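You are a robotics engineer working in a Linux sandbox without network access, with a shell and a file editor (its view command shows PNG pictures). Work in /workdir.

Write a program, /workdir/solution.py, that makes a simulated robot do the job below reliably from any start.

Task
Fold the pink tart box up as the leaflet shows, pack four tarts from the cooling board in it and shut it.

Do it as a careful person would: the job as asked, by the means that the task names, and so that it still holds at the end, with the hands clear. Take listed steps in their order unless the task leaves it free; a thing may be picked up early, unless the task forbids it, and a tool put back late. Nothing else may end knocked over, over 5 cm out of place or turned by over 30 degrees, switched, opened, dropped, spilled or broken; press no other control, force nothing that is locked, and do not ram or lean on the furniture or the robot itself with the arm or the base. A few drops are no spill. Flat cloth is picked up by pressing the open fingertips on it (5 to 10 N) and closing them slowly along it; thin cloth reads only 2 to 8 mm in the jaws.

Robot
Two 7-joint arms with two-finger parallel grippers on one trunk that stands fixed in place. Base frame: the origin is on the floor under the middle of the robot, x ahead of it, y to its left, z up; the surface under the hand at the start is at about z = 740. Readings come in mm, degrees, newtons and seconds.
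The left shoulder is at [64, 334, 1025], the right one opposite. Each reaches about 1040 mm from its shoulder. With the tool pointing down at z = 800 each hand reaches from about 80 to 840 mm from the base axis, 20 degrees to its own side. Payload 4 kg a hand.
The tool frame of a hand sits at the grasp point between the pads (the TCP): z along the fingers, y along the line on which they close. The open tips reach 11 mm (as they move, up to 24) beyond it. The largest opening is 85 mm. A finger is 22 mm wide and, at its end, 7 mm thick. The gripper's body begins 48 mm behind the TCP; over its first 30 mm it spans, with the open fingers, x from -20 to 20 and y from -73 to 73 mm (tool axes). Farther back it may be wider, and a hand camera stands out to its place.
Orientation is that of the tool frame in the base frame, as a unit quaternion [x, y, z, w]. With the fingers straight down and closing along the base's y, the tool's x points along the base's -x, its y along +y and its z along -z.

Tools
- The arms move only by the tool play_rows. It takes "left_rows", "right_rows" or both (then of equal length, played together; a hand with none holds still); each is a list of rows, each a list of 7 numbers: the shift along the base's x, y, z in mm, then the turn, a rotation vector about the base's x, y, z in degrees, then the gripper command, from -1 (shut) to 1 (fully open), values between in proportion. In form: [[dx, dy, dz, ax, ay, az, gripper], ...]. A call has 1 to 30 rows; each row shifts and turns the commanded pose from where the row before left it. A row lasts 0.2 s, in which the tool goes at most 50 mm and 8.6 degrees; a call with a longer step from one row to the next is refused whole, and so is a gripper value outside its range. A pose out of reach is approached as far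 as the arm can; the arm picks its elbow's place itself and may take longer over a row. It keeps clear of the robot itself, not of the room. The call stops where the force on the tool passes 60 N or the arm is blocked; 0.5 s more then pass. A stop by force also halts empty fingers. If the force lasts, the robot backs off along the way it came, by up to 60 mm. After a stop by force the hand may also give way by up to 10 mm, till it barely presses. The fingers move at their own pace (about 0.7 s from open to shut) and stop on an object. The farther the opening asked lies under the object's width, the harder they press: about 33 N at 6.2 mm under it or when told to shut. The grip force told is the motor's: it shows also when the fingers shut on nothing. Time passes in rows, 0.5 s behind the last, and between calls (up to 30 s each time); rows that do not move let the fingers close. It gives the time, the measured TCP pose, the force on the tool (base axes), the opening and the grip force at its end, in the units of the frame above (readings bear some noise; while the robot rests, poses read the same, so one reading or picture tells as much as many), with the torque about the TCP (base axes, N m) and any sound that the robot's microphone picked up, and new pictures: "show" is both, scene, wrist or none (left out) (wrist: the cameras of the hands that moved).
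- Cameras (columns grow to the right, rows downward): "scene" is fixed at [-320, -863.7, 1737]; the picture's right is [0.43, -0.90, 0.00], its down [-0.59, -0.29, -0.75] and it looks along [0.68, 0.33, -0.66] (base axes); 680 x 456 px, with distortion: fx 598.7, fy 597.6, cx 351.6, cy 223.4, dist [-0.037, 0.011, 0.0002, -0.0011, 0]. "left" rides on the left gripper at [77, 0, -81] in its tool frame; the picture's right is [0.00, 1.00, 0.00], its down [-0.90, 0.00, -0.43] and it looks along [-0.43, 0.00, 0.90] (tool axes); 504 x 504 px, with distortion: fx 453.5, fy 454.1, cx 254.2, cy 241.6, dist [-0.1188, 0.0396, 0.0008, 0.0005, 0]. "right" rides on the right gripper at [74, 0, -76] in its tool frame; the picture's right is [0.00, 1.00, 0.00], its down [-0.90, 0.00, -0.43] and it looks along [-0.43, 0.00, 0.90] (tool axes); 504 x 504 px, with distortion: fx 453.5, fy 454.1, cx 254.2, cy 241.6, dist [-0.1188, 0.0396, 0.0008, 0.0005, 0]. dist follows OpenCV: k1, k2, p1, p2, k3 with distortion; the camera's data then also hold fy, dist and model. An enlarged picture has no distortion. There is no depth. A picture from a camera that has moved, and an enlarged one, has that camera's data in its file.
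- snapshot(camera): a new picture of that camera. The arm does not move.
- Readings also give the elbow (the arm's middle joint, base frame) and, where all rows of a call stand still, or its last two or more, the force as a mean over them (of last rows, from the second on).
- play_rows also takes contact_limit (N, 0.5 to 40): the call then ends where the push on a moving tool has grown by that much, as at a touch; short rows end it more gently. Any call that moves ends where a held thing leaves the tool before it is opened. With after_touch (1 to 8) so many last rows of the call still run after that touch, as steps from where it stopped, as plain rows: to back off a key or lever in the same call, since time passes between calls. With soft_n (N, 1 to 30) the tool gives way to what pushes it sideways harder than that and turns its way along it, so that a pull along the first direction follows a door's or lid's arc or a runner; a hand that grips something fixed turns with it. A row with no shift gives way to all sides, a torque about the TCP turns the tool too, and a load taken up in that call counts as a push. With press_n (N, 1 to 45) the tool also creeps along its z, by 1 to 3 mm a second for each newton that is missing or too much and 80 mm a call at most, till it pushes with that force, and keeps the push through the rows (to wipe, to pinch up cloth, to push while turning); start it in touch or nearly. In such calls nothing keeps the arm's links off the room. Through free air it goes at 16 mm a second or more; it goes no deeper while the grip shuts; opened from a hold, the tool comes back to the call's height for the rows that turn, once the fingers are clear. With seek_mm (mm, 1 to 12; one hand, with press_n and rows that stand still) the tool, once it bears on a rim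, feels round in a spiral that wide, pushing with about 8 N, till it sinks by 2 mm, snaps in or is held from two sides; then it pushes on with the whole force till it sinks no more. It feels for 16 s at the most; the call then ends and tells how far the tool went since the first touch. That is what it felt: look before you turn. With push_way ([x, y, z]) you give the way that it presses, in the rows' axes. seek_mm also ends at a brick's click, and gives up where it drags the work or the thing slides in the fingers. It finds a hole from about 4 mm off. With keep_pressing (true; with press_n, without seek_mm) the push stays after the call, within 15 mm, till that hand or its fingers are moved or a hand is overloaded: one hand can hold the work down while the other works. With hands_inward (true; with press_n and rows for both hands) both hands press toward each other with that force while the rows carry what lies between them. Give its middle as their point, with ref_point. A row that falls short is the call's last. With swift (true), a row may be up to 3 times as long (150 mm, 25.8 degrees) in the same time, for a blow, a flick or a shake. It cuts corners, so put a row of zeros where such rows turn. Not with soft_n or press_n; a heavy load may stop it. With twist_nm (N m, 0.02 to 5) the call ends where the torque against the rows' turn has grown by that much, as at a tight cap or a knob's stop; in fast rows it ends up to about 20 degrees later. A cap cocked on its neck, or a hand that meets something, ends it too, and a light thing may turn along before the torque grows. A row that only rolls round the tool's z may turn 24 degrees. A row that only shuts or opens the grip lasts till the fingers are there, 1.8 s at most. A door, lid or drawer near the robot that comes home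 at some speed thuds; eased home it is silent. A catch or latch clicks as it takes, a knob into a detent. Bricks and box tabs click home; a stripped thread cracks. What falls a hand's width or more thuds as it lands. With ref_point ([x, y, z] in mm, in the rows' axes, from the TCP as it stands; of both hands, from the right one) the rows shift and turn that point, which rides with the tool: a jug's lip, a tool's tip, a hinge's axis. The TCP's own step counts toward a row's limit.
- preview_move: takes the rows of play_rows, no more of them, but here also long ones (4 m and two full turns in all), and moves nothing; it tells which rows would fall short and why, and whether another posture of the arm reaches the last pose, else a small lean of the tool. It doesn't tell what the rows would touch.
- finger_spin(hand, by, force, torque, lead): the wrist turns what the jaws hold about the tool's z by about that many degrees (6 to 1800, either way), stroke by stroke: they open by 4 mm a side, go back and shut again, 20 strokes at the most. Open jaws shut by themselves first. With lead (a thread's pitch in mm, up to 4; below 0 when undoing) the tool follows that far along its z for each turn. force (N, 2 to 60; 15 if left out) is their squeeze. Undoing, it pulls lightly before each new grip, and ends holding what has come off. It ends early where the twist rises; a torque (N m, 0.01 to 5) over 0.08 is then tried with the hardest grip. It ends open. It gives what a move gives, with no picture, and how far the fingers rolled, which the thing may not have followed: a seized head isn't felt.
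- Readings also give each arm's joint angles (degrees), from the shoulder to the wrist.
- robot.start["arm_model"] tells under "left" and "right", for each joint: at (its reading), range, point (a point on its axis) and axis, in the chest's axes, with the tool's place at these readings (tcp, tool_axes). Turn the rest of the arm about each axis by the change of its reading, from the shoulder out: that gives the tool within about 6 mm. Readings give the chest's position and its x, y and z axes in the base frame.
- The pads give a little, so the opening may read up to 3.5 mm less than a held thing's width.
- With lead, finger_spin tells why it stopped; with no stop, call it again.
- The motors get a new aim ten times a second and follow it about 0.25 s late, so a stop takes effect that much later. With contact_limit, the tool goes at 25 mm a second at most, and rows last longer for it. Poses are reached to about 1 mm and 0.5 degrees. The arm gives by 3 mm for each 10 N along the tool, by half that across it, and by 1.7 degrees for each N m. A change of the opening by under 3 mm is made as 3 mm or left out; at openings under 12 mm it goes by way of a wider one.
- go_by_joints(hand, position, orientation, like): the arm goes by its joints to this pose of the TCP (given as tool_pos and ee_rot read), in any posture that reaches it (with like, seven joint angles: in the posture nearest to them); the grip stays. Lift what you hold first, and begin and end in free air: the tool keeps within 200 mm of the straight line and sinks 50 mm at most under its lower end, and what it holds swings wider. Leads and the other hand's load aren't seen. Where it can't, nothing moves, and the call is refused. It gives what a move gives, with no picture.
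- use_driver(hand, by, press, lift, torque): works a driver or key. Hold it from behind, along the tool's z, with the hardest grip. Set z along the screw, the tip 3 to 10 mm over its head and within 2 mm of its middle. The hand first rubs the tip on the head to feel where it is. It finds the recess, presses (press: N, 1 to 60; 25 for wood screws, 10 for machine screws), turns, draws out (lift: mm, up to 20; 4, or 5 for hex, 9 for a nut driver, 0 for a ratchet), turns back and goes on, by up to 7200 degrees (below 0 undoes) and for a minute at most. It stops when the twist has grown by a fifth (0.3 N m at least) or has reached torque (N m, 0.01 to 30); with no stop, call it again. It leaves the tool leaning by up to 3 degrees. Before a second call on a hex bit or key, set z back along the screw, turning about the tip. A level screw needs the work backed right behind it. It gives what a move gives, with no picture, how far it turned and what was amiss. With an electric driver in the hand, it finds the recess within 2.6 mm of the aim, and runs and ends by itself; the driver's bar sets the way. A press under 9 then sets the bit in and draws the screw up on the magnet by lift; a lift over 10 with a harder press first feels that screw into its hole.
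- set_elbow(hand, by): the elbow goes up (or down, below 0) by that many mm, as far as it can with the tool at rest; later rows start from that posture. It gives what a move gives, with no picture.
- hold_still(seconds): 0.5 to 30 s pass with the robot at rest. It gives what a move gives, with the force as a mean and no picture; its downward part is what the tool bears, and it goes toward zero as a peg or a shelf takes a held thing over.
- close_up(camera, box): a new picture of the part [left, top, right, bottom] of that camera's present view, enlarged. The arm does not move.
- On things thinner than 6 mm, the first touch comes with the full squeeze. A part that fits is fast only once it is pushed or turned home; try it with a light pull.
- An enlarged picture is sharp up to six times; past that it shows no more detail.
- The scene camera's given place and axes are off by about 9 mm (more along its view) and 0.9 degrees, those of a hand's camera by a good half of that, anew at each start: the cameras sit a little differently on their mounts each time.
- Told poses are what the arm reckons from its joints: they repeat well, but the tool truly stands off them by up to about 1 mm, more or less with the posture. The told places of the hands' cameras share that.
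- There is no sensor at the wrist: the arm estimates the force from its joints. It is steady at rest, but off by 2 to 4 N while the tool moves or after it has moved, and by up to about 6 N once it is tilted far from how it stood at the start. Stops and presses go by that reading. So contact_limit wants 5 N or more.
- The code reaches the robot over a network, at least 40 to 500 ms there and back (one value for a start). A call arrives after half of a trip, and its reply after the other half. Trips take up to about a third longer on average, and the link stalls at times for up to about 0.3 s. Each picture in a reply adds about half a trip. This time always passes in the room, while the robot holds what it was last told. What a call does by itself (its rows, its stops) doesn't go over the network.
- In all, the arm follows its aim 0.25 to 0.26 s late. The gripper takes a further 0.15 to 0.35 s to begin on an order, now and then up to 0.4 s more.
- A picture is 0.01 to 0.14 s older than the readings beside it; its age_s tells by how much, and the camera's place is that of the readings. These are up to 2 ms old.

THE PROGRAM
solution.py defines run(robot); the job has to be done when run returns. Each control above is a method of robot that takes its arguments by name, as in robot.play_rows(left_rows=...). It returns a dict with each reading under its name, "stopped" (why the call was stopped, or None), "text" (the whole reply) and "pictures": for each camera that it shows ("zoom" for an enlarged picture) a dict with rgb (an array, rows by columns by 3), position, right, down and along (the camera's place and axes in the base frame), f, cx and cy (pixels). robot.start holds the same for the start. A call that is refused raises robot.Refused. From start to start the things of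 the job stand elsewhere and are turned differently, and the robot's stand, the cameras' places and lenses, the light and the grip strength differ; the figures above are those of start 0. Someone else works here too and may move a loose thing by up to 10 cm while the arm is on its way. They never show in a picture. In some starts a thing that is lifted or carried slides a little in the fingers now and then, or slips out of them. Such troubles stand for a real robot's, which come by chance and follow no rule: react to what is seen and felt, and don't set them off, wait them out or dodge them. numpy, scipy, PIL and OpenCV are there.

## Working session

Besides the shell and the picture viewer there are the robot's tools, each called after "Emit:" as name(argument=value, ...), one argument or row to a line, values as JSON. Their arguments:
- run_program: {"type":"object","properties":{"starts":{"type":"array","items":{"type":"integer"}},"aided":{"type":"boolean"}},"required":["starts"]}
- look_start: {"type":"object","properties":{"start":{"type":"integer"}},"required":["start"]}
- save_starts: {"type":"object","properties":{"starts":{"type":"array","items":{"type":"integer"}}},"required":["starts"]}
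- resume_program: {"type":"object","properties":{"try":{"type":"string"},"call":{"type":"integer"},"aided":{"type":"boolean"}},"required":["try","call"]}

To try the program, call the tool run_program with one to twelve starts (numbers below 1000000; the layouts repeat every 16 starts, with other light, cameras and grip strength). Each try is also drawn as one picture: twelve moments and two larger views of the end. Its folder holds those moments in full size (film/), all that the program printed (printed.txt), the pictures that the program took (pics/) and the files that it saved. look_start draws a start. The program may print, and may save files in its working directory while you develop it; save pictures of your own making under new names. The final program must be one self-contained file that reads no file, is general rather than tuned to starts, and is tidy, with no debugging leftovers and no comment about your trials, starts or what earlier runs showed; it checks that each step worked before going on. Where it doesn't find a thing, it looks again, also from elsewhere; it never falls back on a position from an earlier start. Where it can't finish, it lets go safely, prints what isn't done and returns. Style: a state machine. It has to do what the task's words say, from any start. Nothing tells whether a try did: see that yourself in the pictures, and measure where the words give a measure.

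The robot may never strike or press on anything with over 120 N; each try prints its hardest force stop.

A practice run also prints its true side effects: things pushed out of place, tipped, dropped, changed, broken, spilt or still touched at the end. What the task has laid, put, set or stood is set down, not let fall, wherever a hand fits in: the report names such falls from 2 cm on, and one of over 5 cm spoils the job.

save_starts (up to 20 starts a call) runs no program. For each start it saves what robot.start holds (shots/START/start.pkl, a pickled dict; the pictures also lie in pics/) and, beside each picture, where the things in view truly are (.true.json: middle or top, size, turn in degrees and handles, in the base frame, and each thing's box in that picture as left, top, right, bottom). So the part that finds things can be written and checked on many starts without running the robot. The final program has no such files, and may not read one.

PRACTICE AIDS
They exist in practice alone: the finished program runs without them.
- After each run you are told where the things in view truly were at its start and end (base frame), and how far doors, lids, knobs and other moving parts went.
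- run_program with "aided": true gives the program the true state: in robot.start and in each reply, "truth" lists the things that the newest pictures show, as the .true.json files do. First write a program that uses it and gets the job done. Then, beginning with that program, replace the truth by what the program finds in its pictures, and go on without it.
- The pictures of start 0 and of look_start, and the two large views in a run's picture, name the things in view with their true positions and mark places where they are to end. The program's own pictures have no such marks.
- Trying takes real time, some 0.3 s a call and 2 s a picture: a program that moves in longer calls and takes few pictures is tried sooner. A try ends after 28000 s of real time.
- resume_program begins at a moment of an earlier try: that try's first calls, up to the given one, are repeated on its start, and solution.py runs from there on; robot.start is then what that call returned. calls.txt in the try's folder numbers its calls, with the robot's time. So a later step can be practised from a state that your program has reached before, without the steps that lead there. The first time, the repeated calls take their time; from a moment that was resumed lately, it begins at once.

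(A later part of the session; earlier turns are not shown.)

```bash
cd /workdir && sed -n 1,400p src/e_job.py
```

```text
# --------------------------------------------------------------------------------- the job

CAMERA, GAZE = vec(75, 0, -78), vec(-0.43, 0, 0.9)
SPRING_BACK = 0.6
Fold = namedtuple('Fold', 'least rest peak')
FOLDS = {'side': Fold(85, 90, 154), 'front ear': Fold(77, 83, 146), 'back ear': Fold(88, 93, 162),
         'wing': Fold(91, 96, 162), 'flap': Fold(56, 65, 115)}
LATCHED = {'front wall': 90.0, 'wall top': 84.0, 'inner wall': 96.0, 'left side': 90.0,
           'right side': 90.0, 'left front ear': 90.0, 'right front ear': 90.0}
ROLL_WAY = [((-150, 62), (-178, 28)), ((-100, 70), (-128, 36)), ((-56, 69), (-84, 35)),
            ((-45, 52), (-83, 33)), ((-43, 32), (-83, 25)), ((-50, 18), (-84, 18)),
            ((-56, 7), (-84, 7)), ((-66, 7), (-84, 7))]
TART_TOP, BOARD = 16.0, 10.0
TART_GRIP, LOW_CARRY, HIGH_CARRY = 47.0, 34 + TART_TOP, 52 + TART_TOP
SLOTS = [vec(x, y, CARD + TART_TOP) for x, y in ((32, -32), (-32, 32), (-32, -32), (32, 32))]
AGAIN = {'survey': 'find_box', 'place_box': 'find_box', 'calibrate': 'place_box',
         'find_tart': 'check_box', 'pick_tart': 'check_box',
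         'place_tart': 'check_box', 'stow_box': 'shut_lid'}


def nearest_to(rays):
    """The point nearest to these (eye, direction) rays, and by how much it misses them."""
    across = [np.eye(3) - np.outer(way, way) for _, way in rays]
    point = np.linalg.solve(sum(across), sum(part @ eye for part, (eye, _) in zip(across, rays)))
    return point, max(np.linalg.norm(part @ (point - eye)) for part, (eye, _) in zip(across, rays))


def lid_front(lid):
    """With the back wall upright, as (y, z): the front end of the lid's outer face, the lid's
    direction and its inward normal."""
    along, inward = vec(*cos_sin(90 + lid)), vec(*cos_sin(180 + lid))
    return vec(81.5, 44.7) + along * PANELS['lid'].length - inward * CARD / 2, along, inward


def straddling(lid, ahead):
    """Fingertip places astride the lid's front fold: one on the lid, one against the flap."""
    front, along, inward = lid_front(lid)
    return front + along * (ahead - 37.5), front + along * ahead + inward * 19


def pressing(lid, rise):
    """Fingertip places with one tip on the lid and the other lifted clear in front."""
    on_lid = straddling(lid, -9)[0]
    return on_lid, on_lid + vec(*cos_sin(180 - rise)) * 42


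def mount_spreads(camera):
    return {(camera, k): spread for k, spread in enumerate((5, 5, 10, 0.7, 0.7, 0.7))}


class Job:
    """The states of the job. Each one returns the name of the next or raises Failure."""

    def __init__(self, robot):
        self.robot, self.readings = robot, dict(robot.start)
        self.left, self.right = (Arm(robot, self.readings, side) for side in ('left', 'right'))
        self.sight = Sight(740.0)
        self.state = self.sight.state
        self.table = None
        self.after_placing = 'calibrate'
        self.board = self.tart = self.slot = self.carrier = self.in_hand = None

    @property
    def box(self):
        return self.sight.box

    # ---- looking

    def picture(self, camera):
        picture = self.robot.snapshot(camera=camera)['pictures'][camera]
        view = View(camera, picture, [corners for arm in (self.left, self.right)
                                      for corners in arm.outline(whole=arm.side != camera)])
        view.mount(self.state)
        return view

    def picture_of(self, arm, target, distance, roll=0, tilt=25):
        """A picture of a base frame point from a distance, the tool rolled and tilted about so."""
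        home = arm.homeward(BASE, target)

        def pose(lean):
            axes = tool(lean[0], home + lean[1], home + 180 + roll)
            return Pose(target - axes @ (CAMERA + distance * GAZE), axes, WIDE)

        leans = itertools.product(range(0, 61, 5), roll * np.linspace(0, 1, 5))
        arm.travel(BASE, pose(min(leans, key=lambda lean: (
            abs(lean[0] - tilt) + 0.2 * abs(lean[1] - roll) + 3 * arm.strain(BASE, [pose(lean)], 670)))))
        return self.picture(arm.side)

    def upright(self, points, camera=180):
        """Axes for the right hand, as upright as its reach to these box frame points allows."""
        home = self.right.homeward(self.box, vec(*points[0]))
        return self.right.stance(self.box, points, (0, 0, 26), (home, home, home), camera)

    def station(self, arm, y):
        """The pose from which a hand looks at the box round y, clear of the other hand."""
        if arm is self.right:
            point = vec(-65, y, 200)
            axes = self.upright([point])
        else:
            point = vec(115, y, 185)
            axes = arm.stance(self.box, [point], (45, 35, 55), (0, -25, 25))
        return backed(Pose(point, axes, WIDE), TIP)

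    def look(self, arm, y, *scans):
        """Look at the box from the hand's station, and from elsewhere if it is not seen there."""
        arm.rise(self.box, 130)
        for shift in (0, 70, -70):
            arm.travel(self.box, self.station(arm, y + shift))
            view = self.picture(arm.side)
            if self.sight.track(view, *scans):
                break
        else:
            raise Astray('the box was not recognised')
        for holder in (self.left, self.right):
            if holder.holding:
                position, axes, _ = holder.pose(self.box)
                if np.linalg.norm((position + lowest_point(axes))[:2] - holder.holding) > 14:
                    raise Failure('the box has slid under the holding fingers')
        return view

    def calibrate_on(self, views, spread):
        """Fit the box's place and the cameras' mounts to several views."""
        before, free = dict(self.state), {'x': spread, 'y': spread, 'yaw': spread / 3}
        for view in views:
            free.update(mount_spreads(view.camera))
        if min(self.sight.fit(views, free, (24, 16, 10, 6, 3, 2, 2))) < 0.5:
            self.state.clear()
            self.state.update(before)
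            raise Failure('the views of the box disagree')

    def other(self, arm):
        return self.left if arm is self.right else self.right

    def park(self, arm):
        if arm is self.left:
            point = vec(190, -70, 150)
            axes = arm.stance(self.box, [point], (40, 20, 55), (0, -20, 40))
        else:
            point = vec(-40, 150, 270)
            axes = self.upright([point])
        if np.linalg.norm(arm.pose(self.box).position - point) > 20:
            arm.rise(self.box, 130)
            arm.travel(self.box, Pose(point, axes))

    def edge_at(self, y):
        """The box frame x of the table's edge at this y."""
        inside, further = self.table.frame.from_base(self.box.to_base([(0, y, 0), (1, y, 0)]))[:, 0]
        return -inside / (further - inside)

    def placed_within(self, tolerance):
        return all(abs(self.edge_at(y) - OVERHANG_EDGE) < tolerance for y in (-130, 130))

    # ---- touching

    def probe(self, frame, pose):
        """Lower the shut right fingers onto the surface that they would just touch in this pose.
        Returns its height in the base frame."""
        arm = self.right
        arm.move(frame, [shifted(pose, 0, 0, 9)])
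        for depth in (3, 7, 11):
            arm.move(frame, [shifted(pose, 0, 0, -depth), PAUSE], step=6)
            found = arm.pose(frame)
            if found.position[2] > pose.position[2] - depth + 1.2:
                return frame.origin[2] + found.position[2] + (TIP_CORNERS @ found.axes.T)[:, 2].min()
        raise Failure('the fingers found no surface')

    def touch_table(self, frame, pose):
        """Returns the height in this frame at which the right fingers meet the bare table."""
        height = self.probe(frame, pose)
        if height > self.state['z'] + 2:
            raise Failure('the fingers came down on something')
        return height - frame.origin[2]

    def hold(self, arm, x, y, toward=0):
        """Press the card onto the table with shut fingers, and keep pressing."""
        if arm.holding == (x, y):
            return
        self.park(self.other(arm))
        self.look(arm, y)
        if not self.placed_within(18):
            raise Astray('the box has left its place at the edge')
        points = [(x, y, 0), (x, y, 90)]
        if arm is self.right:
            axes, force = self.upright(points), 28
        else:
            headings = toward, toward - 10, toward + 10
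            axes, force = arm.stance(self.box, points, (40, 34, 50), headings), 32
        spot = Pose(vec(x, y, CARD) - lowest_point(axes), axes, 0)
        arm.travel(self.box, shifted(spot, 0, 0, 90))
        self.press_down(arm, spot, force)
        arm.holding = x, y

    def press_down(self, arm, spot, force):
        box = self.box
        if arm.move(box, [shifted(spot, 0, 0, 2.5)], contact_limit=10):
            raise Failure('the holding fingers met something on their way down')
        press = dict(press_n=force, push_way=[0, 0, -1], keep_pressing=True)
        before = arm.force(box)
        arm.move(box, [PAUSE] * 6, **press)
        drag = (arm.force(box) - before) * (0.35, 0.35, 0)
        arm.move(BASE, [Pose(arm.position + box.axes @ drag), PAUSE, PAUSE], **press)
        arm.settle()
        if abs(arm.pose(box).position[2] - spot.position[2]) > 5:
            raise Failure('the holding fingers are not on the card')

    def overfold(self, arm, crease, axes, start, peak):
        """Carry a panel on to its peak angle, making up for the arm's give, and let it set."""
        box, radius = self.box, crease.length - 7
        way = [crease.touch(axes, angle, radius) for angle in np.arange(peak, start, -8.0)[::-1]]
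        give = crease.directions(peak)[1] * (0.62, 0.62, 0.33)
        force = 4.0
        arm.move(box, way + [shifted(way[-1], *(give * force))], step=10)
        for _ in range(4):
            force = np.clip(force + 1.5 * (peak - crease.angle_at(arm.pose(box))), 0, 22)
            arm.move(box, [shifted(way[-1], *(give * force)), PAUSE, PAUSE])
        arm.wait(3)
        back = [crease.touch(axes, peak - less, radius) for less in (15, 35, 55, 70)]
        arm.move(box, back + [shifted(back[-1], *(crease.out * 25 + UP * 50))])

    def fold(self, name, arm, y, stroke, *also):
        """Repeat a stroke, each time further, until the panel is seen to rest where it should."""
        least, rest, peak = next(fold for kind, fold in FOLDS.items() if name.endswith(kind))
        scans = [{hinge: np.arange(-55 if 'ear' in hinge else 0, 125, 3)} for hinge in (name, *also)]
        for attempt in range(5):
            angle = self.state[name]
            if angle >= least:
                return
            if attempt == 4:
                raise Failure(f'the {name} does not stay folded')
            if attempt and angle > least - 25:
                peak = min(peak + (rest - angle) / SPRING_BACK, 172)
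            stroke(name, angle, peak)
            self.state[name] = rest
            self.look(arm, y, *scans)

    def lift_from_below(self, name, angle, peak):
        """The left hand folds a panel that overhangs the table."""
        arm, box, panel = self.left, self.box, PANELS[name]
        x, y = panel.hinge[0], panel.hinge[1] - 10
        crease = Crease((x, y, CARD / 2), panel.out, UP, panel.length)
        axes = arm.stance(box, [(x - 30, y, 20), (x + 75, y, -10), (x + 75, y, 80)],
                          (50, 46, 56), (0, -20, 20))
        start = angle - (10 if angle < 20 else 20)
        under = crease.touch(axes, start, panel.length - 8)._replace(opening=0)
        arm.travel(box, shifted(under, 40, 0, 90))
        if arm.move(box, [shifted(under, 30, 0, 0)]) or arm.move(box, [under], contact_limit=10):
            raise Failure(f'the finger could not get under the {name}')
        self.overfold(arm, crease, axes, start, peak)

    def lift_by_edge(self, name, angle, peak):
        """The right hand rubs a flat panel's edge up off the table, then folds the panel on."""
        arm, box, panel = self.right, self.box, PANELS[name]
        along = np.abs(np.cross(panel.out, UP))
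        first, second = {'left side': (40, -45), 'left wing': (200, 238), 'flap': (-10, -20)}[name]
        foot, out, length = panel.hinge * np.abs(panel.out), panel.out, panel.length
        axes = self.upright([foot + along * first + out * (length + 20)], bearing(out))
        floor = 0.0

        def at_edge(place, reach, z):
            corners = TIP_CORNERS @ axes.T
            position = foot + along * (place - corners.mean(0) @ along)
            return Pose(position + out * (reach - (corners @ out).min())
                        + UP * (z + floor - corners[:, 2].min()), axes, 0)

        def on_arc(place, degrees, squeeze, sink=0):
            c, s = cos_sin(degrees)
            return at_edge(place, length * c - squeeze, length * s - 1 - degrees / 15 - sink)

        if angle < 14:
            arm.travel(box, at_edge(first, length + 8, 175))
            floor = self.touch_table(box, at_edge(first, length + 8, 0))
            arm.move(box, [at_edge(first, length + 8, -1), on_arc(first, 0, 1), on_arc(first, 0, 7), PAUSE],
                     step=5)
            arm.move(box, [on_arc(first, a, 7) for a in (3, 7, 12, 18, 24, 32, 40, 48)] + [PAUSE], step=8)
            arm.move(box, [at_edge(first, length + 8, 0.7 * length)])
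        axes = self.upright([foot + along * second + out * (length + 20)], bearing(out))
        if angle >= 14:
            arm.travel(box, at_edge(second, length + 8, 175))
        arm.move(box, [at_edge(second, length + 8, 0.7 * length), at_edge(second, length + 8, 6)])
        arm.move(box, [on_arc(second, a, 3, 6.5) for a in range(24, 73, 8)], step=10)
        crease = Crease(foot + along * second + UP * CARD / 2, out, UP, length)
        self.overfold(arm, crease, axes, 88, peak)
        arm.rise(box, 190)

    def swing_ear(self, name, angle, peak):
        """The right hand swings an ear of a standing side inward."""
        arm, box, panel = self.right, self.box, PANELS[name]
        sign, z = np.sign(panel.hinge[0]), 17
        x = sign * (76.4 + z / np.tan(np.radians(self.state[panel.parent])))
        crease = Crease((x, panel.hinge[1], z), panel.out, (-sign, 0, 0), panel.length, top=44)
        angles = np.linspace(angle - 25, peak, 20)
        rough = [crease.touch(tool(), a, panel.length - 12).position - UP * TIP for a in angles]
        axes = self.upright([min(rough, key=sum) + UP * 40, *rough])
        way = [crease.touch(axes, a, panel.length - 12)._replace(opening=0) for a in angles]
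        arm.travel(box, shifted(way[0], 0, 0, 150))
        arm.move(box, [shifted(way[0], 0, 0, 35)])
        if arm.move(box, way[:1], contact_limit=8):
            raise Failure(f'the finger came down on the {name}')
        arm.move(box, way[1:], step=20)
        arm.wait(5)
        back = [crease.touch(axes, a, panel.length - 12) for a in np.linspace(peak, 60, 6)[1:]]
        arm.move(box, back + [shifted(back[-1], 0, 0, 150)])

    def raise_wall(self, name, seconds):
        """The left hand lifts the front or back wall upright by its overhanging end."""
        arm, box, panel = self.left, self.box, PANELS[name]
        front, y = name == 'front wall', panel.hinge[1]
        radii, ends, length = ((50, 36), (63, 52), 94) if front else ((32, 30), (68, 62), 44)
        leans = ((50, 46, 56), (0, -10, 30)) if front else ((58, 54, 62), (15, 5, 20))
        outermost = max(ends[0], self.edge_at(y + panel.out[1] * radii[0]) + 17)
        axes = arm.stance(box, [(ends[1], y, 35), (outermost + 45, y + panel.out[1] * radii[0], 0),
                                (outermost + 45, y + panel.out[1] * radii[0], 80)], *leans)

        def at(angle):
            x = np.interp(angle, (25, 60), (outermost, ends[1]))
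            crease = Crease((x, y, CARD / 2), panel.out, UP, length, right=77)
            return crease.touch(axes, angle, np.interp(angle, (0, 60), radii))._replace(opening=0)

        arm.travel(box, shifted(at(0), 50, 0, 90))
        arm.move(box, [shifted(at(-8), 40, 0, 0)])
        if arm.move(box, [at(-8)], contact_limit=10):
            raise Failure(f'the finger could not get under the {name}')
        arm.move(box, [at(angle) for angle in np.linspace(0, 94.5, 14)], step=9)
        arm.wait(seconds)
        arm.move(box, [at(70), at(45), at(20), shifted(at(20), 50, 0, 0), shifted(at(20), 50, 0, 90)])
        self.state.update({name: 50.0} if front else {name: 35.0, 'lid': -11.0})

    def lean_jaws(self, places, x, lean, most):
        """The least lean from the one given with which the left jaws reach all these places."""
        return min(range(lean, most + 1, 2), key=lambda tried: tried + 3 * self.left.strain(
            self.box, [jaws(*place, x, tried) for place in places]))

    # ---- tarts

    @staticmethod
    def tart_pose(top, axes, opening=None):
        """The pose that has the fingertips round a tart, low on its wall."""
        share = np.degrees(np.arccos(min(-axes[2, 2], 1))) / 45
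        grip = vec(-3 * share, 0, tip_length(50) - 10.5 + 2.5 * share)
        return Pose(top - UP * 0.5 - axes @ grip, axes, opening)

    def grasp(self, top):
        """The hand that reaches a tart with the least tilt: (effort, arm, tilt, heading)."""
        options = []
        for arm, tilt in itertools.product((self.right, self.left), range(0, 55, 2)):
            toward = arm.homeward(BASE, top)
            pose = self.tart_pose(top, tool(tilt, toward))
            strain = arm.strain(BASE, [pose, shifted(pose, 0, 0, 40)], 705)
            effort = tilt + strain + 2 * (arm is self.left) + np.linalg.norm(top - arm.shoulder) / 200
            options.append((effort, arm, tilt, toward))
        return min(options, key=lambda option: option[0])

    def carry(self, *way, step=20):
        """Move the held tart's top through these base frame places with the tool in these axes."""
        poses = [Pose(place - axes @ self.in_hand, axes) for place, axes, _ in way]
        self.carrier.move(BASE, poses + [PAUSE], step, swing=6)

    def see_held_tart(self):
        arm = self.carrier
        position, axes, _ = arm.pose()
        top = position + axes @ self.in_hand
        seen = [found for _, found in find_tarts(self.picture(arm.side), top, 12, 1.0)
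                if np.linalg.norm(found - top) < 14]
        if not seen:
            self.carrier = None
            raise Failure('the tart is not in the fingers')
        self.in_hand = (seen[0] - position) @ axes

    # ---- states

    def find_box(self):
        point = vec(300, 150, self.state['z'] + 310)
        self.left.travel(BASE, Pose(point, tool(20, self.left.homeward(BASE, point))))
        views = []
        for spot in (None, (560, -450), (620, -100), (620, 200), (400, -650)):
            if spot is not None:
                views.append(self.picture_of(self.right, vec(*spot, self.state['z']), 520, tilt=35))
            scene = self.picture('scene')
            self.state.update(x=600.0, y=-200.0, yaw=0.0)
            if self.sight.locate([scene, *views], 560, range(0, 360, 4)) > 0.45:
                return 'survey' if self.table is None else 'place_box'
        raise Failure('the box was not found')

    def survey(self):
        """Feel the table's height through the blank, calibrate the right camera and map the table."""
        arm = self.right
        views = [self.picture_of(arm, self.box.to_base((30, 70, 0)), 470)]
        if self.sight.locate(views, 140, range(-40, 41, 2)) < 0.45:
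            raise Failure('the box is not where it was seen')
        box, axes = self.box, self.upright([(20, 55, 0), (20, 55, 60)])
        spot = Pose(vec(20, 55, CARD) - lowest_point(axes), axes, 0)
        arm.travel(box, shifted(spot, 0, 0, 50))
        arm.move(box, [shifted(spot, 0, 0, -40)], step=3, contact_limit=7)
        self.state['z'] = self.probe(box, arm.pose(box)._replace(opening=0)) - CARD
        arm.rise(box, 120)
        for x, y, distance, roll in ((0, 0, 310, 75), (40, -170, 450, 0), (40, 260, 450, 0),
                                     (0, 110, 310, -75)):
            views.append(self.picture_of(arm, self.box.to_base((x, y, 0)), distance, roll))
```

```bash
cd /workdir && sed -n 400,750p src/e_job.py
```

```text
            views.append(self.picture_of(arm, self.box.to_base((x, y, 0)), distance, roll))
        self.calibrate_on(views, 15)
        self.table = Table(self.sight, views)
        return 'place_box'

    def place_box(self):
        arm = self.right
        for _ in range(16):
            view = self.picture_of(arm, self.box.to_base((0, 55, 0)), 400)
            if not self.sight.track(view):
                raise Failure('the box was lost while it was pushed')
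            pusher = Pusher(self.sight, self.table, arm)
            if self.placed_within(7) and abs(pusher.place[0].imag - pusher.goal) < 16:
                return self.after_placing
            push = pusher.plan()
            frame = Frame((*self.table.frame.origin[:2], self.state['z']), self.table.frame.yaw)
            start = Pose(push.start - lowest_point(push.axes), push.axes, 0)
            arm.travel(frame, shifted(start, 0, 0, 70))
            z = self.touch_table(frame, start) - 0.7 if push.start[0] < -20 else 0.8
            end = shifted(start, *(push.direction * push.length + UP * z))
            arm.move(frame, [shifted(start, 0, 0, z)])
            arm.move(frame, [end, PAUSE], step=8)
            arm.move(frame, [shifted(end, *(-10 * push.direction + UP * lift)) for lift in (1, 70)])
            self.state['x'], self.state['y'], _ = frame.to_base(push.result[0])
            self.state['yaw'] = frame.yaw + push.result[1]
        raise Failure('the box could not be pushed to the edge')

    def calibrate(self):
        views = [self.picture_of(self.right, self.box.to_base((0, y, 0)), 300, roll, 10)
                 for y, roll in ((110, -75), (-20, 75), (0, -30))]
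        self.park(self.right)
        for y in (-50, 40):
            self.left.travel(self.box, self.station(self.left, y))
            views.append(self.picture('left'))
        self.park(self.left)
        self.calibrate_on(views, 3)
        return 'fold_right_side'

    def fold_right_side(self):
        self.hold(self.right, -25, 20)
        self.look(self.left, -20)
        self.fold('right side', self.left, -20, self.lift_from_below, 'right front ear', 'right back ear')
        return 'fold_left_side'

    def fold_left_side(self):
        self.hold(self.left, 5, 45, toward=15)
        self.look(self.right, 0)
        self.fold('left side', self.right, 0, self.lift_by_edge, 'left front ear', 'left back ear')
        for ear in ('left front ear', 'right front ear'):
            self.fold(ear, self.right, -20, self.swing_ear)
        return 'fold_back_ears'

    def fold_back_ears(self):
        self.hold(self.left, 5, -45, toward=-25)
        self.look(self.right, 20)
        for ear in ('left back ear', 'right back ear'):
            self.fold(ear, self.right, 20, self.swing_ear)
        return 'roll_front'

    def roll_front(self):
        arm = self.left
        self.hold(self.right, -20, 30)
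        self.look(arm, -60)
        if self.state['front wall'] < 20:
            self.raise_wall('front wall', 4)
            self.look(arm, -60, {'front wall': np.arange(0, 90, 2)})
        if self.state['front wall'] < 20:
            raise Failure('the front wall did not rise')
        box, lean = self.box, self.lean_jaws(ROLL_WAY, 20, 30, 42)
        way = [jaws(*place, 20, lean) for place in ROLL_WAY]
        arm.clicks = 0
        arm.travel(box, shifted(way[0], 70, -30, 25))
        arm.move(box, [shifted(way[0], 0, -25, 20), way[0]])
        arm.move(box, way[1:4], step=8, swing=5)
        for pose in way[4:]:
            arm.move(box, [pose, PAUSE, PAUSE], step=6, swing=5)
        arm.move(box, [shifted(way[-1], 0, -3, 0)._replace(opening=0)] + [PAUSE] * 3)
        for rock, width in ((6, 18), (10, 14), (4, 10), (0, 10)):
            pose = jaws(vec(-84, 8) + vec(*cos_sin(rock)) * width, (-84, 8), 20, lean)
            arm.move(box, [pose._replace(opening=0)] + [PAUSE] * 3, step=3, swing=2)
        arm.move(box, [Pose(opening=35), PAUSE, PAUSE, shifted(pose, 20, 0, 70)._replace(opening=35)])
        axes = arm.stance(box, [(0, -78, 47), (0, -78, 80)], (30, 24, 46), (0, -20, 20))
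        for x in (0, -41, 41):
            seat = Pose(vec(x, -78, 47) - lowest_point(axes), axes, 0)
            arm.travel(box, shifted(seat, 0, 0, 30))
            arm.move(box, [seat])
            arm.move(box, [PAUSE] * 10, press_n=14, push_way=[0, 0, -1])
            arm.rise(box, 110)
            if arm.clicks >= 2:
                break
        self.state.update(LATCHED)
        self.look(arm, -40, {'front wall': np.arange(30, 91, 5), 'wall top': (42, 84),
                             'inner wall': (32, 64, 96)})
        if self.state['front wall'] < 83:
            raise Failure('the tabs did not catch in their slots')
        self.state.update(LATCHED)
        return 'fold_back_wall'

    def fold_back_wall(self):
        self.hold(self.right, -20, -25)
        self.look(self.left, 110)
        self.raise_wall('back wall', 1)
        self.look(self.left, 110, {'back wall': np.arange(0, 70, 1)})
        if self.state['back wall'] < 12:
            raise Failure('the back wall did not rise')
        return 'fold_lid'

    def fold_lid(self):
        self.hold(self.right, -20, -25)
        arm, box, radius = self.left, self.box, 88
        axes = arm.stance(box, [(5, 170, 0), (5, 110, 110)], (40, 34, 52), (-5, -30, 10))
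        way = [Pose(vec(5, 81.5, CARD) + vec(0, *cos_sin(angle)) * radius - lowest_point(axes), axes, 0)
               for angle in np.linspace(75, 0, 11)]
        arm.travel(box, shifted(way[0], 60, 0, 50))
        arm.move(box, way[:1])
        arm.move(box, way[1:-1], step=12)
        self.press_down(arm, way[-1], 32)
        self.state['back wall'] = self.state['lid'] = 0.0
        self.right.rise(box, 200)
        self.look(self.right, 200)
        for name in ('left wing', 'flap'):
            self.fold(name, self.right, 200, self.lift_by_edge)
        self.state.update({'back wall': 7.0, 'lid': -9.0})
        return 'fold_right_wing'

    def fold_right_wing(self):
        self.hold(self.right, -20, 215)
        self.look(self.left, 190)
        self.fold('right wing', self.left, 190, self.lift_from_below)
        return 'raise_lid'

    def raise_lid(self):
        self.hold(self.right, -20, -25)
        self.look(self.left, 110)
        self.raise_wall('back wall', 5)
        self.look(self.left, 80, {'back wall': np.arange(0, 70, 1)})
        if self.state['back wall'] < 25:
            raise Failure('the lid did not stay up')
        return 'check_box'

    def check_box(self):
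        """See which places in the box are filled, and choose the next one."""
        self.park(self.left)
        view = self.look(self.right, 0)
        inside = [self.box.from_base(top)
                  for _, top in find_tarts(view, self.box.to_base((0, 0, CARD + TART_TOP)), 60)]
        inside = [top for top in inside if np.abs(top[:2]).max() < 62]
        if len(inside) >= 4:
            return 'shut_lid'
        free = [slot for slot in SLOTS if all(np.linalg.norm(slot - top) > 51 for top in inside)]
        if not free:
            raise Failure('the tarts in the box leave no room for the next')
        self.slot = free[0]
        return 'find_tart'

    def find_tart(self):
        """Choose a tart. The nearest is kept for the last place, where the tool cannot lean."""
        level = UP * (BOARD + TART_TOP)
        middle = self.box.origin + level

        def outside(view):
            tops = [top for _, top in find_tarts(view, middle, 600, 2.0)]
            return [top for top in tops if np.abs(self.box.from_base(top)[:2]).max() > 95]

        def guesses():
            if self.board is not None:
                yield self.board
            self.park(self.right)
            yield from outside(self.picture('scene'))[:2]
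            yield from self.box.to_base(level + [(-40, -300, 0), (-220, -260, 0), (-220, -60, 0)])

        for guess in guesses():
            tops = outside(self.picture_of(self.right, guess, 420, tilt=20))
            if tops:
                tops.sort(key=lambda top: self.grasp(top)[0])
                self.board, self.tart = np.mean(tops, 0), tops[min(1, len(tops) - 1)]
                return 'pick_tart'
        raise Failure('no tart was found')

    def pick_tart(self):
        _, arm, tilt, toward = self.grasp(self.tart)
        self.park(self.other(arm))
        axes, top, rays = tool(tilt, toward), self.tart, []
        for side in (-55, 0):
            pose = backed(self.tart_pose(top, axes, 70), 80)
            arm.travel(BASE, shifted(pose, *(axes[:, 1] * side + UP * 25)))
            view = self.picture(arm.side)
            seen = [found for _, found in find_tarts(view, top, 45)]
            if not seen:
                raise Failure('the tart is no longer there')
            top = min(seen, key=lambda found: np.linalg.norm(found - top))
            rays.append((view.eye, unit(top - view.eye)))
        top, gap = nearest_to(rays)
        if gap > 2.5 or not -4 < top[2] - self.state['z'] - TART_TOP < BOARD + 5:
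            raise Failure('the tart moved while it was looked at')
        pose = self.tart_pose(top, axes, 70)
        arm.move(BASE, [shifted(pose, 0, 0, 30)])
        if arm.move(BASE, [pose, PAUSE], contact_limit=7):
            raise Failure('the fingers came down on something')
        self.carrier = arm
        arm.move(BASE, [Pose(opening=TART_GRIP), PAUSE, PAUSE])
        self.in_hand = (top - pose.position) @ axes
        self.carry(Pose(vec(*top[:2], self.state['z'] + LOW_CARRY), axes), step=10)
        self.see_held_tart()
        return 'place_tart'

    def place_tart(self):
        arm, box, slot = self.carrier, self.box, self.slot
        here = arm.pose(box)
        top = here.position + here.axes @ self.in_hand
        lean = 45 if slot[0] * slot[1] > 0 else bearing(-slot)
        axes = turn(UP * wrap(lean + 180 - bearing(here.axes[:, 0]))) @ here.axes
        shares = np.linspace(0, 1, 200)
        line = top + shares[:, None] * (slot - top)
        gate = line[np.argmax(np.abs(line[:, :2]).max(1) < 118)]
        spin = turn_vector(axes @ here.axes.T)
        self.carry(Pose(box.to_base((*gate[:2], LOW_CARRY)), box.axes @ turn(spin / 2) @ here.axes))
        self.see_held_tart()
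        self.carry(Pose(box.to_base((*gate[:2], HIGH_CARRY)), box.axes @ turn(spin / 2) @ here.axes),
                   Pose(box.to_base((*slot[:2], HIGH_CARRY)), box.axes @ axes))
        self.see_held_tart()
        self.carry(Pose(box.to_base(slot + UP * 25), box.axes @ axes))
        self.carry(Pose(box.to_base(slot + UP), box.axes @ axes), step=6)
        arm.move(box, [Pose(opening=58), PAUSE, PAUSE])
        self.carrier = None
        arm.rise(box, 130)
        return 'check_box'

    def shut_lid(self):
        left, right, box = self.left, self.right, self.box
        self.park(right)
        places = (-60, 29), (-96, 29)
        pinch = jaws(*places, 44, self.lean_jaws([places], 44, 55, 61))
        left.travel(box, backed(pinch, 60))
        left.move(box, [pinch, Pose(opening=0), PAUSE])
        if not 5 < left.read('width') < 16:
            raise Failure('the front wall is not between the fingers')
        axes, back, lid = tool(20, 90, 180), self.state['back wall'], self.state['lid']

        def pushing(back, lid):
            out = vec(0, *cos_sin(back))
            hinge = vec(-35, 81.5, CARD / 2) + out * PANELS['back wall'].length
            crease = Crease(hinge, out, (0, -out[2], out[1]), 155)
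            return crease.touch(axes, lid, np.interp(lid, (0, 60), (135, 105)))._replace(opening=0)

        right.travel(box, shifted(pushing(back - 8, lid), 0, 20, 130))
        right.move(box, [shifted(pushing(back - 8, lid), 0, 20, 0)])
        right.move(box, [pushing(angle, lid) for angle in np.linspace(back, 90, 12)], step=20)
        right.move(box, [pushing(90, angle) for angle in np.linspace(min(lid, 50), 50, 10)], step=15)
        left.move(box, [Pose(opening=24), PAUSE, PAUSE, backed(pinch, 80)._replace(opening=24)])
        right.move(box, [pushing(90, angle) for angle in (55, 59, 63)], step=10)
        self.state.update({'back wall': 90.0, 'lid': 60.0})
        lean = self.lean_jaws([straddling(62, 16), straddling(81.5, -9), pressing(90, 8)], 35, 35, 47)
        first = jaws(*straddling(62, 16), 35, lean)
        left.travel(box, backed(first, 60))
        left.move(box, [backed(first, 10)])
        left.move(box, [first], step=8)
        prop = tool(15, 90)
        prop = Pose(vec(0, 84.5, 28) - prop @ vec(11, 0, tip_length(WIDE)), prop, WIDE)
        right.move(box, [shifted(pushing(90, 63), 0, 25, 40), Pose(prop.position + (-35, 45, 110))])
        right.travel(box, shifted(prop, 0, 45, 80))
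        right.move(box, [shifted(prop, 0, 20, 0)])
        right.move(box, [prop], step=8)
        left.move(box, [jaws(*straddling(*at), 35, lean) for at in ((62, 4), (65, -9))] + [PAUSE], step=5)
        left.move(box, [jaws(*straddling(at, -9), 35, lean) for at in (70, 74, 78, 81.5)] + [PAUSE], step=6)
        left.move(box, [jaws(*pressing(*at), 35, lean) for at in ((81.5, -5), (82, 8))] + [PAUSE],
                  step=6, swing=5)
        for angle in (86, 90):
            left.move(box, [jaws(*pressing(angle, 8), 35, lean), PAUSE, PAUSE], step=6)
        left.wait(5)
        left.rise(box, 110)
        right.move(box, [shifted(prop, 0, 25, 0), shifted(prop, 0, 25, 170)])
        self.state.update({'back wall': 88.0, 'lid': 91.0, 'flap': 86.0})
        return 'stow_box'

    def stow_box(self):
        """Check that the lid stays shut, and push the box wholly onto the table."""
        arm = self.left
        self.park(self.right)
        for _ in range(4):
            self.look(arm, 0, {'back wall': np.arange(40, 93, 4), 'lid': np.arange(0, 97, 4)})
            if self.state['back wall'] < 82 or self.state['back wall'] + self.state['lid'] < 176:
                raise Failure('the lid is not shut')
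            box, lack = self.box, 90 - min(self.edge_at(-84), self.edge_at(84))
            if lack < 9:
                return 'done'
            y = np.clip(self.edge_at(-84) - self.edge_at(84), -30, 30)
            axes = arm.stance(box, [(78 - lack, y, 23), (110, y, 80)], (50, 46, 56), (0, -15, 15))
            wall = Crease((76.4, y, CARD / 2), (1, 0, 0), UP, 44).touch(axes, 90, 23)._replace(opening=0)
            arm.travel(box, shifted(wall, 25, 0, 60))
            arm.move(box, [shifted(wall, 12, 0, 0)])
            arm.move(box, [shifted(wall, -lack, 0, 0), PAUSE], step=6)
            arm.move(box, [shifted(wall, 15 - lack, 0, 0), shifted(wall, 25 - lack, 0, 70)])
            self.state['x'], self.state['y'], _ = box.to_base((-lack, 0, 0))
        raise Failure('the box could not be pushed back from the edge')

    # ---- the machine

    def withdraw(self, arm):
        """Set down what a hand holds and take it out of the work."""
        arm.settle()
        if arm is self.carrier:
            self.carrier = None
            position, axes, _ = arm.pose(self.box)
            height = (position + axes @ self.in_hand)[2] - TART_TOP
            arm.move(self.box, [Pose(position - UP * height)], contact_limit=5)
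            arm.move(self.box, [Pose(opening=58), PAUSE, PAUSE])
        else:
            if 3 < arm.read('width') < 25:
                arm.move(BASE, [Pose(opening=32), PAUSE])
            if arm.pose(self.box).position[2] < 120:
                arm.move(BASE, [backed(Pose(arm.position, arm.axes), 60)], step=15)
        arm.rise(self.box, 200)

    def recover(self):
        for arm in sorted((self.left, self.right), key=lambda arm: arm.holding is not None):
            try:
                self.withdraw(arm)
                if self.table is not None:
                    self.park(arm)
            except (Failure, self.robot.Refused) as failure:
                print(f'While letting go: {failure}')

    def step(self, state):
        return getattr(self, state)()

    def run(self, state='find_box'):
        failures = Counter()
        while state != 'done':
            try:
                state = self.step(state)
            except (Failure, self.robot.Refused) as failure:
                print(f'{state}: {failure}')
                failures[state] += 1
                self.recover()
                if failures[state] > 3:
                    print('Not done')
                    return
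                if isinstance(failure, Astray):
                    self.after_placing, state = state, 'place_box'
                else:
                    state = AGAIN.get(state, state)
        self.recover()


def run(robot):
    Job(robot).run()
```

```bash
cd /workdir && cat src/b_sight.py
```

```text
class Card:
    """The blank as hinged slabs: pink on both faces and not pink on the cut edges."""

    CELL, CORNER, SHAPE = 0.25, vec(-130, -185), (2040, 1040)

    def __init__(self):
        self.labels = np.zeros(self.SHAPE, np.uint8)
        rows = []
        for index, panel in enumerate(PANELS.values()):
            cells = np.round((panel.outline - self.CORNER) / self.CELL - 0.5).astype(np.int32)
            cv2.fillPoly(self.labels, [cells], index + 1)
            for a, b in zip(panel.outline, np.roll(panel.outline, -1, 0)):
                count = int(np.linalg.norm(b - a) / 4.5)
                rows += [(index, *(a + (b - a) * (k + 0.5) / count), z, *unit(b - a), 0)
                         for k in range(count) for z in (0, CARD)]
        rows = np.array(rows)
        self.owner, self.points, self.tangents = rows[:, 0].astype(int), rows[:, 1:4], rows[:, 4:]

    @staticmethod
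    def placements(state):
        """Turn and shift that take each panel from the flat blank to its place."""
        placed = {}
        for name, panel in PANELS.items():
            if panel.parent is None:
                placed[name] = turn(UP * state['yaw']), vec(state['x'], state['y'], state['z'])
            else:
                axes, shift = placed[panel.parent]
                fold = turn(vec(panel.out[1], -panel.out[0], 0) * state[name])
                placed[name] = axes @ fold, shift + axes @ (panel.hinge - fold @ panel.hinge)
        return tuple(np.array(part) for part in zip(*placed.values()))

    def edge_points(self, placements, chosen):
        axes, shifts = (part[self.owner[chosen]] for part in placements)
        return (np.einsum('nij,nj->ni', axes, self.points[chosen]) + shifts,
                np.einsum('nij,nj->ni', axes, self.tangents[chosen]))

    def label_at(self, points):
        cells = np.clip((points[:, :2] - self.CORNER) / self.CELL, 0, vec(*self.SHAPE[::-1]) - 1)
        return self.labels[cells[:, 1].astype(int), cells[:, 0].astype(int)]

    def cast(self, placements, eye, targets):
        """Whether each ray from the eye meets pink first, and how far off it meets card."""
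        rays = targets - eye
        rays /= np.linalg.norm(rays, axis=1, keepdims=True)
        pink, depth = np.zeros(len(rays), bool), np.full(len(rays), np.inf)
        for label, (axes, shift) in enumerate(zip(*placements), 1):
            start, way = (eye - shift) @ axes, rays @ axes
            near = CARD if start[2] > CARD / 2 else 0.0
            entered = None
            for z in np.linspace(near, CARD - near, 4):
                along = (z - start[2]) / np.where(np.abs(way[:, 2]) < 1e-6, 1e-6, way[:, 2])
                found = self.label_at(start + way * along[:, None])
                entered = found > 0 if entered is None else entered
                hit = (found == label) & (along > 0) & (along < depth)
                pink[hit], depth[hit] = entered[hit], along[hit]
        return pink, depth

    def contours(self, placements, view, chosen):
        """Those of the chosen edge points that part pink from the rest in a view: their indices,
        their pixels and the picture directions that point out of the pink."""
        points, tangents = self.edge_points(placements, chosen)
        sight = points - view.eye
        across = np.cross(tangents, sight)
        across *= 0.8 / (np.linalg.norm(across, axis=1, keepdims=True) + 1e-9)
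        pink, depth = (part.reshape(2, -1) for part in self.cast(
            placements, view.eye, np.vstack([points - across, points + across])))
        pixels = view.project(points)
        keep = ((pink[0] != pink[1]) & (view.sample(view.clear, pixels) > 0.99)
                & (depth.min(0) > np.linalg.norm(sight, axis=1) - 8))
        ahead = view.project(points + tangents) - pixels
        normals = ahead[:, ::-1] * (1, -1) / (np.linalg.norm(ahead, axis=1, keepdims=True) + 1e-9)
        side = ((view.project(points + across) - pixels) * normals).sum(1)
        normals *= (np.sign(side) * np.where(pink[0], 1, -1))[:, None]
        return chosen[keep], pixels[keep], normals[keep]


# --------------------------------------------------------------------------------- seeing

OFF_PICTURE = -9999.0


class View:
    """One picture, its camera and how pink each pixel is."""

    def __init__(self, camera, picture, hidden=()):
        self.camera, self.picture = camera, picture
        self.told_axes = np.array([picture[key] for key in ('right', 'down', 'along')], float).T
        self.eye, self.axes = vec(*picture['position']), self.told_axes
        self.rgb = cv2.GaussianBlur(np.asarray(picture['rgb'], np.float32), (0, 0), 0.7)
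        red, green, blue = cv2.split(self.rgb)
        total = red + green + blue + 30
        tint = (red + blue - 2 * green) / total
        counts, steps = np.histogram(tint[total > 150], 24, (-0.06, 0.045))
        neutral = float(steps[np.convolve(counts, (1, 2, 1), 'same').argmax()] + 0.002)
        self.pinkness = (tint - neutral) * total
        self.pink = np.clip((tint - neutral - 0.02) / 0.05, 0, 1)
        self.clear = np.zeros(total.shape, np.float32)
        self.clear[4:-4, 4:-4] = 1
        for corners in hidden:
            pixels = self.project(corners, 25)
            if (pixels != OFF_PICTURE).all():
                cv2.fillConvexPoly(self.clear, cv2.convexHull(np.round(pixels).astype(np.int32)), 0)

    def mount(self, state):
        """Take in the camera's offsets from its told place."""
        offsets = [state.get((self.camera, k), 0) for k in range(6)]
        self.eye = self.picture['position'] + self.told_axes @ offsets[:3]
        self.axes = self.told_axes @ turn(offsets[3:])

    def project(self, points, widest=1.0):
        local = (points - self.eye) @ self.axes
        flat = local[..., :2] / np.maximum(local[..., 2:], 1e-3)
        x, y = flat[..., 0], flat[..., 1]
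        k1, k2, p1, p2, k3 = self.picture.get('dist', np.zeros(5))
        r2 = np.minimum(x * x + y * y, 1.0)
        scale = 1 + r2 * (k1 + r2 * (k2 + r2 * k3))
        u = x * scale + 2 * p1 * x * y + p2 * (r2 + 2 * x * x)
        v = y * scale + 2 * p2 * x * y + p1 * (r2 + 2 * y * y)
        pixels = np.stack([self.picture['f'] * u + self.picture['cx'],
                           self.picture.get('fy', self.picture['f']) * v + self.picture['cy']], -1)
        return np.where((x * x + y * y < widest)[..., None], pixels, OFF_PICTURE)

    @staticmethod
    def sample(image, pixels):
        """The image's values at these pixels, zero outside it."""
        if pixels.size == 0:
            return np.zeros(pixels.shape[:-1] + image.shape[2:])
        grid = pixels.astype(np.float32)
        values = cv2.remap(image, grid if grid.ndim == 3 else grid[None], None, cv2.INTER_LINEAR)
        return values if grid.ndim == 3 else values[0]


def level_grid(frame, xs, ys, z=0.0):
    """Base frame points of a level grid; its rows run along the frame's x."""
    x, y = np.meshgrid(xs, ys)
    return frame.to_base(np.stack([x, y, np.full(x.shape, float(z))], -1))


class Sight:
    """What is known of the box's place, its fold angles and the cameras' mounts."""

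    def __init__(self, table_height):
        self.card = Card()
        self.state = {'x': 0.0, 'y': 0.0, 'z': table_height, 'yaw': 0.0,
                      **{name: 0.0 for name in HINGES}}

    @property
    def box(self):
        return Frame([self.state[key] for key in 'xyz'], self.state['yaw'])

    def measure(self, view, reach, panels=tuple(PANELS)):
        """Pair the model's contours with the steps in pinkness up to reach pixels away."""
        view.mount(self.state)
        wanted = np.array([name in panels for name in PANELS])[self.card.owner]
        chosen, pixels, normals = self.card.contours(
            Card.placements(self.state), view, np.flatnonzero(wanted))
        offsets = np.arange(-reach - 1.5, reach + 1.6, 0.5)
        line = pixels[:, None] + normals[:, None] * offsets[:, None]
        amount, share = view.sample(view.pinkness, line), view.sample(view.pink, line)
        drop, offsets = amount[:, :-4] - amount[:, 4:], offsets[2:-2]
        merit = ((share[:, :-4] - share[:, 4:] + drop / 60)
                 * np.exp(-0.5 * (offsets / (0.8 * reach)) ** 2))
        best = offsets[merit.argmax(1)][:, None]
        weights = np.maximum(drop, 0) ** 2 * (np.abs(offsets - best) <= 1.5) + 1e-9
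        shift = (weights * offsets).sum(1) / weights.sum(1)
        found = merit.max(1, initial=0) > 0.3
        return chosen[found], (pixels + normals * shift[:, None])[found], normals[found], len(found)

    def misfit(self, state, views, pairs):
        placements, parts = Card.placements(state), []
        for view, (chosen, pixels, normals, _) in zip(views, pairs):
            view.mount(state)
            points = self.card.edge_points(placements, chosen)[0]
            parts.append(((view.project(points) - pixels) * normals).sum(1))
        return np.concatenate(parts)

    def fit(self, views, spreads, reaches=(10, 6, 3, 2)):
        """Adjust the named parts of the state, each held to its present value by its spread.
        Returns for each view the share of the model's contour that is found in place."""
        names = list(spreads)
        prior = np.array([self.state.setdefault(name, 0.0) for name in names])
        stiffness = np.array([spreads[name] for name in names], float) ** -2
        for reach in reaches:
            pairs = [self.measure(view, reach) for view in views]
            errors = self.misfit(self.state, views, pairs)
            slopes = np.stack([
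                self.misfit({**self.state, name: self.state[name] + 0.01}, views, pairs) - errors
                for name in names], 1) / 0.01
            now, step = np.array([self.state[name] for name in names]), np.zeros(len(names))
            for _ in range(6):
                weighted = slopes.T * 0.2 / (1 + ((errors + slopes @ step) * 4 / reach) ** 2)
                step = np.linalg.solve(weighted @ slopes + np.diag(stiffness),
                                       stiffness * (prior - now) - weighted @ errors)
            self.state.update(zip(names, now + step))
        return [float((np.abs(self.misfit(self.state, [view], [pair])) < 1.5).sum()
                      / max(pair[3], 40)) for view, pair in zip(views, pairs)]

    def scan(self, view, ranges):
        """Set these hinges to the angles, out of their ranges, that explain the picture best."""
        panels = carried_by(ranges)

        def merit(angles):
            self.state.update(zip(ranges, angles))
            pair = self.measure(view, 3, panels)
            close = np.exp(-0.5 * (self.misfit(self.state, [view], [pair]) / 2.5) ** 2).sum()
            return close - 0.4 * pair[3]

        self.state.update(zip(ranges, max(itertools.product(*ranges.values()), key=merit)))

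    def locate(self, views, radius, turns):
        """Search round the present place for where the model's pink shape matches the pictures.
        Returns the share of that shape that was seen to match."""
        cell, box = 4.0, self.box
        near, wide = (np.arange(-count, count + 1) * cell for count in (92, 92 + int(radius / cell)))
        evidence, seen = 0, 0
        for view in views:
            view.mount(self.state)
            pixels = view.project(level_grid(box, wide, wide, CARD))
            evidence += view.sample((2 * view.pink - 1) * view.clear, pixels)
            seen += view.sample(view.clear, pixels)
        evidence = (evidence / np.maximum(seen, 1)).astype(np.float32)
        targets = level_grid(box, near, near, CARD).reshape(-1, 3)
        shape = self.card.cast(Card.placements(self.state), views[0].eye, targets)[0]
        shape = shape.reshape(len(near), -1).astype(np.float32)
        template = 2 * shape - cv2.dilate(shape, np.ones((15, 15)))
        results = []
        for angle in turns:
            turned = cv2.warpAffine(
                template, cv2.getRotationMatrix2D((92, 92), -float(angle), 1), template.shape)
            _, score, _, (i, j) = cv2.minMaxLoc(cv2.matchTemplate(evidence, turned, cv2.TM_CCORR))
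            results.append((score, wide[i + 92], wide[j + 92], angle))
        score, x, y, angle = max(results)
        self.state['x'], self.state['y'], _ = box.to_base((x, y, 0))
        self.state['yaw'] = wrap(box.yaw + angle)
        return score / np.abs(template).sum()

    def track(self, view, *scans):
        """Bring the state up to a new picture, searching the given hinge ranges and, if the box is
        not where it was, ever more widely for its place. Returns whether it was recognised."""
        place, before, results = {'x': 8, 'y': 8, 'yaw': 4}, dict(self.state), []
        for search in ('here', 'near', 'far'):
            self.state.update(before)
            if search == 'far':
                self.locate([view], 130, range(-40, 41, 3))
            if search != 'here':
                self.fit([view], place, (20, 12, 6, 3))
            for ranges in scans:
                self.scan(view, ranges)
            folded = {name: 3 for name in HINGES if abs(self.state[name]) > 2}
            self.fit([view], {**place, **folded}, (8, 5, 3, 2))
            share = self.fit([view], place, (2,))[0]
            results.append((share - 0.03 * len(results), dict(self.state)))
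            if share > 0.75:
                break
        self.share, state = max(results, key=lambda result: result[0])
        self.state.update(state if self.share > 0.4 else before)
        return self.share > 0.4


def colours(view, pixels):
    """Log brightness and two hues at these pixels."""
    red, green, blue = np.moveaxis(view.sample(view.rgb, pixels), -1, 0)
    total = red + green + blue + 30
    return np.dstack([np.log(total), (red - green) / total, (green - blue) / total])


class Table:
    """The table's near edge and the free room on it, from several views of the flat blank.

    Only what lies in the table's plane stays in place from view to view. The frame has its origin
    on the edge and its x axis pointing off the table.
    """

    CELL = 2.0
    SPAN = np.arange(-500, 500.1, CELL)

    def __init__(self, sight, views):
        middle = sight.box.to_base((0, 55, 0))
        self.ground = Frame(middle, bearing(-middle))
        grid = level_grid(self.ground, self.SPAN, self.SPAN)
        card = sight.card.label_at(sight.box.from_base(grid).reshape(-1, 3)).reshape(grid.shape[:2])
        away = cv2.distanceTransform((card == 0).astype(np.uint8), cv2.DIST_L2, 5) * self.CELL
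        pictures, valid = [], []
        for view in views:
            view.mount(sight.state)
            pixels = view.project(grid)
            pictures.append(colours(view, pixels))
            valid.append(cv2.erode(view.sample(view.clear, pixels), np.ones((5, 5))) > 0.99)
        pictures, valid = np.array(pictures), np.array(valid) & (away > 7)
        beside = valid & (away < 30)
        pictures -= np.median(pictures[beside], 0)
        hue = np.linalg.norm(pictures[..., 1:], axis=-1)
        plain = np.exp(-(hue / 0.035) ** 2 - (pictures[..., 0] / 0.45) ** 2)
        plain = np.where(valid, plain, 0).sum(0) / np.maximum(valid.sum(0), 1)
        self.frame = self.find_edge(pictures, valid, plain)
        coloured = np.where(valid, hue > 0.06, True).all(0) & valid.any(0)
        coloured &= self.frame.from_base(grid)[..., 0] < -5
        coloured = cv2.morphologyEx(coloured.astype(np.uint8), cv2.MORPH_OPEN, np.ones((4, 4)))
        self.room = np.minimum(cv2.distanceTransform(1 - coloured, cv2.DIST_L2, 5) * self.CELL, 500)

    def find_edge(self, pictures, valid, plain):
        pictures = [cv2.GaussianBlur(picture * (1, 4, 4), (0, 0), 1.0) for picture in pictures]
        down, right = np.array([np.gradient(picture, axis=(0, 1)) for picture in pictures]).swapaxes(0, 1)
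        steps = np.sqrt((down ** 2 + right ** 2).sum(-1))
        steps = np.where(valid, steps, np.inf).min(0)
        rows, columns = np.nonzero((valid.sum(0) >= 2) & (steps > 0.015))
        twice = ((right + 1j * down) ** 2).sum(-1)[:, rows, columns]
        facing = np.angle((twice / (np.abs(twice) + 1e-4) * valid[:, rows, columns]).sum(0)) / 2
        inner = np.stack([columns - 5 * np.cos(facing), rows - 5 * np.sin(facing)], 1)
        strength = np.tanh(steps[rows, columns] / 0.06) * View.sample(plain.astype(np.float32), inner)
        points = np.stack([self.SPAN[columns], self.SPAN[rows]], 1)
        lines = []
        for angle in np.arange(-65, 65, 0.5):
            offsets = points @ cos_sin(angle)
            weights = strength * np.cos(facing - np.radians(angle)) ** 16 * (offsets > 15)
            votes = np.convolve(np.bincount(np.abs(offsets / 2).astype(int), weights, 3), (1, 2, 1), 'same')
            near = weights * steps[rows, columns] * (np.abs(offsets - 2 * votes.argmax() - 1) < 5)
            lines.append((votes.max(), angle, near))
        self.support, angle, weights = max(lines, key=lambda line: line[0], default=(0, 0, 0))
        if self.support < 60:
            raise Failure("the table's edge was not found")
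        centre = np.average(points, 0, weights)
        normal = np.linalg.eigh(np.cov(points.T, aweights=weights))[1][:, 0]
        normal *= np.sign(normal @ cos_sin(angle))
        return Frame(self.ground.to_base((*centre, 0)), self.ground.yaw + bearing(normal))

    def room_at(self, points):
        """Distance from points of the table's frame to the nearest thing on the table."""
        local = self.ground.from_base(self.frame.to_base(points))[..., :2]
        cells = np.clip(np.round((local - self.SPAN[0]) / self.CELL), 0, len(self.SPAN) - 1)
        return self.room[cells[..., 1].astype(int), cells[..., 0].astype(int)]


def find_tarts(view, centre, radius, cell=1.5):
    """Tarts, as (merit, middle of the top), whose tops lie at the height of centre and round it.
    A tart is a golden rim round red jam round a golden star."""
    span = np.arange(-radius - 30, radius + 30, cell)
    grid = level_grid(Frame(centre), span, span)
    pixels = view.project(grid)
    hues, clear = colours(view, pixels), view.sample(view.clear, pixels)
    red = np.clip((hues[..., 1] - hues[..., 2] - 0.14) / 0.1, 0, 1)
    gold = np.clip((hues[..., 2] - 0.07) / 0.06, 0, 1) * np.clip(hues[..., 1] / 0.05, 0, 1)
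    offsets = np.arange(-int(32 / cell), int(32 / cell) + 1) * cell
    distance = np.hypot(*np.meshgrid(offsets, offsets))

    def ring(image, inner, outer):
        kernel = np.clip(np.minimum(distance - inner, outer - distance) / cell + 0.5, 0, 1)
        kernel /= kernel.sum()
        return (cv2.filter2D(image * clear, -1, kernel)
                / np.maximum(cv2.filter2D(clear, -1, kernel), 0.7)).clip(0)

    merit = (ring(red, 14, 21) * ring(gold, 22.5, 25.5) * ring(gold, -1, 6)) ** (1 / 3)
    tarts = []
    while merit.max() > 0.45:
        top = grid[np.unravel_index(merit.argmax(), merit.shape)]
        apart = np.linalg.norm(grid - top, axis=-1)
        weights = np.maximum(merit - 0.9 * merit.max(), 0) * (apart < 10)
        tarts.append((merit.max(), (grid * weights[..., None]).sum((0, 1)) / weights.sum()))
        merit[apart < 40] = 0
    return tarts
```

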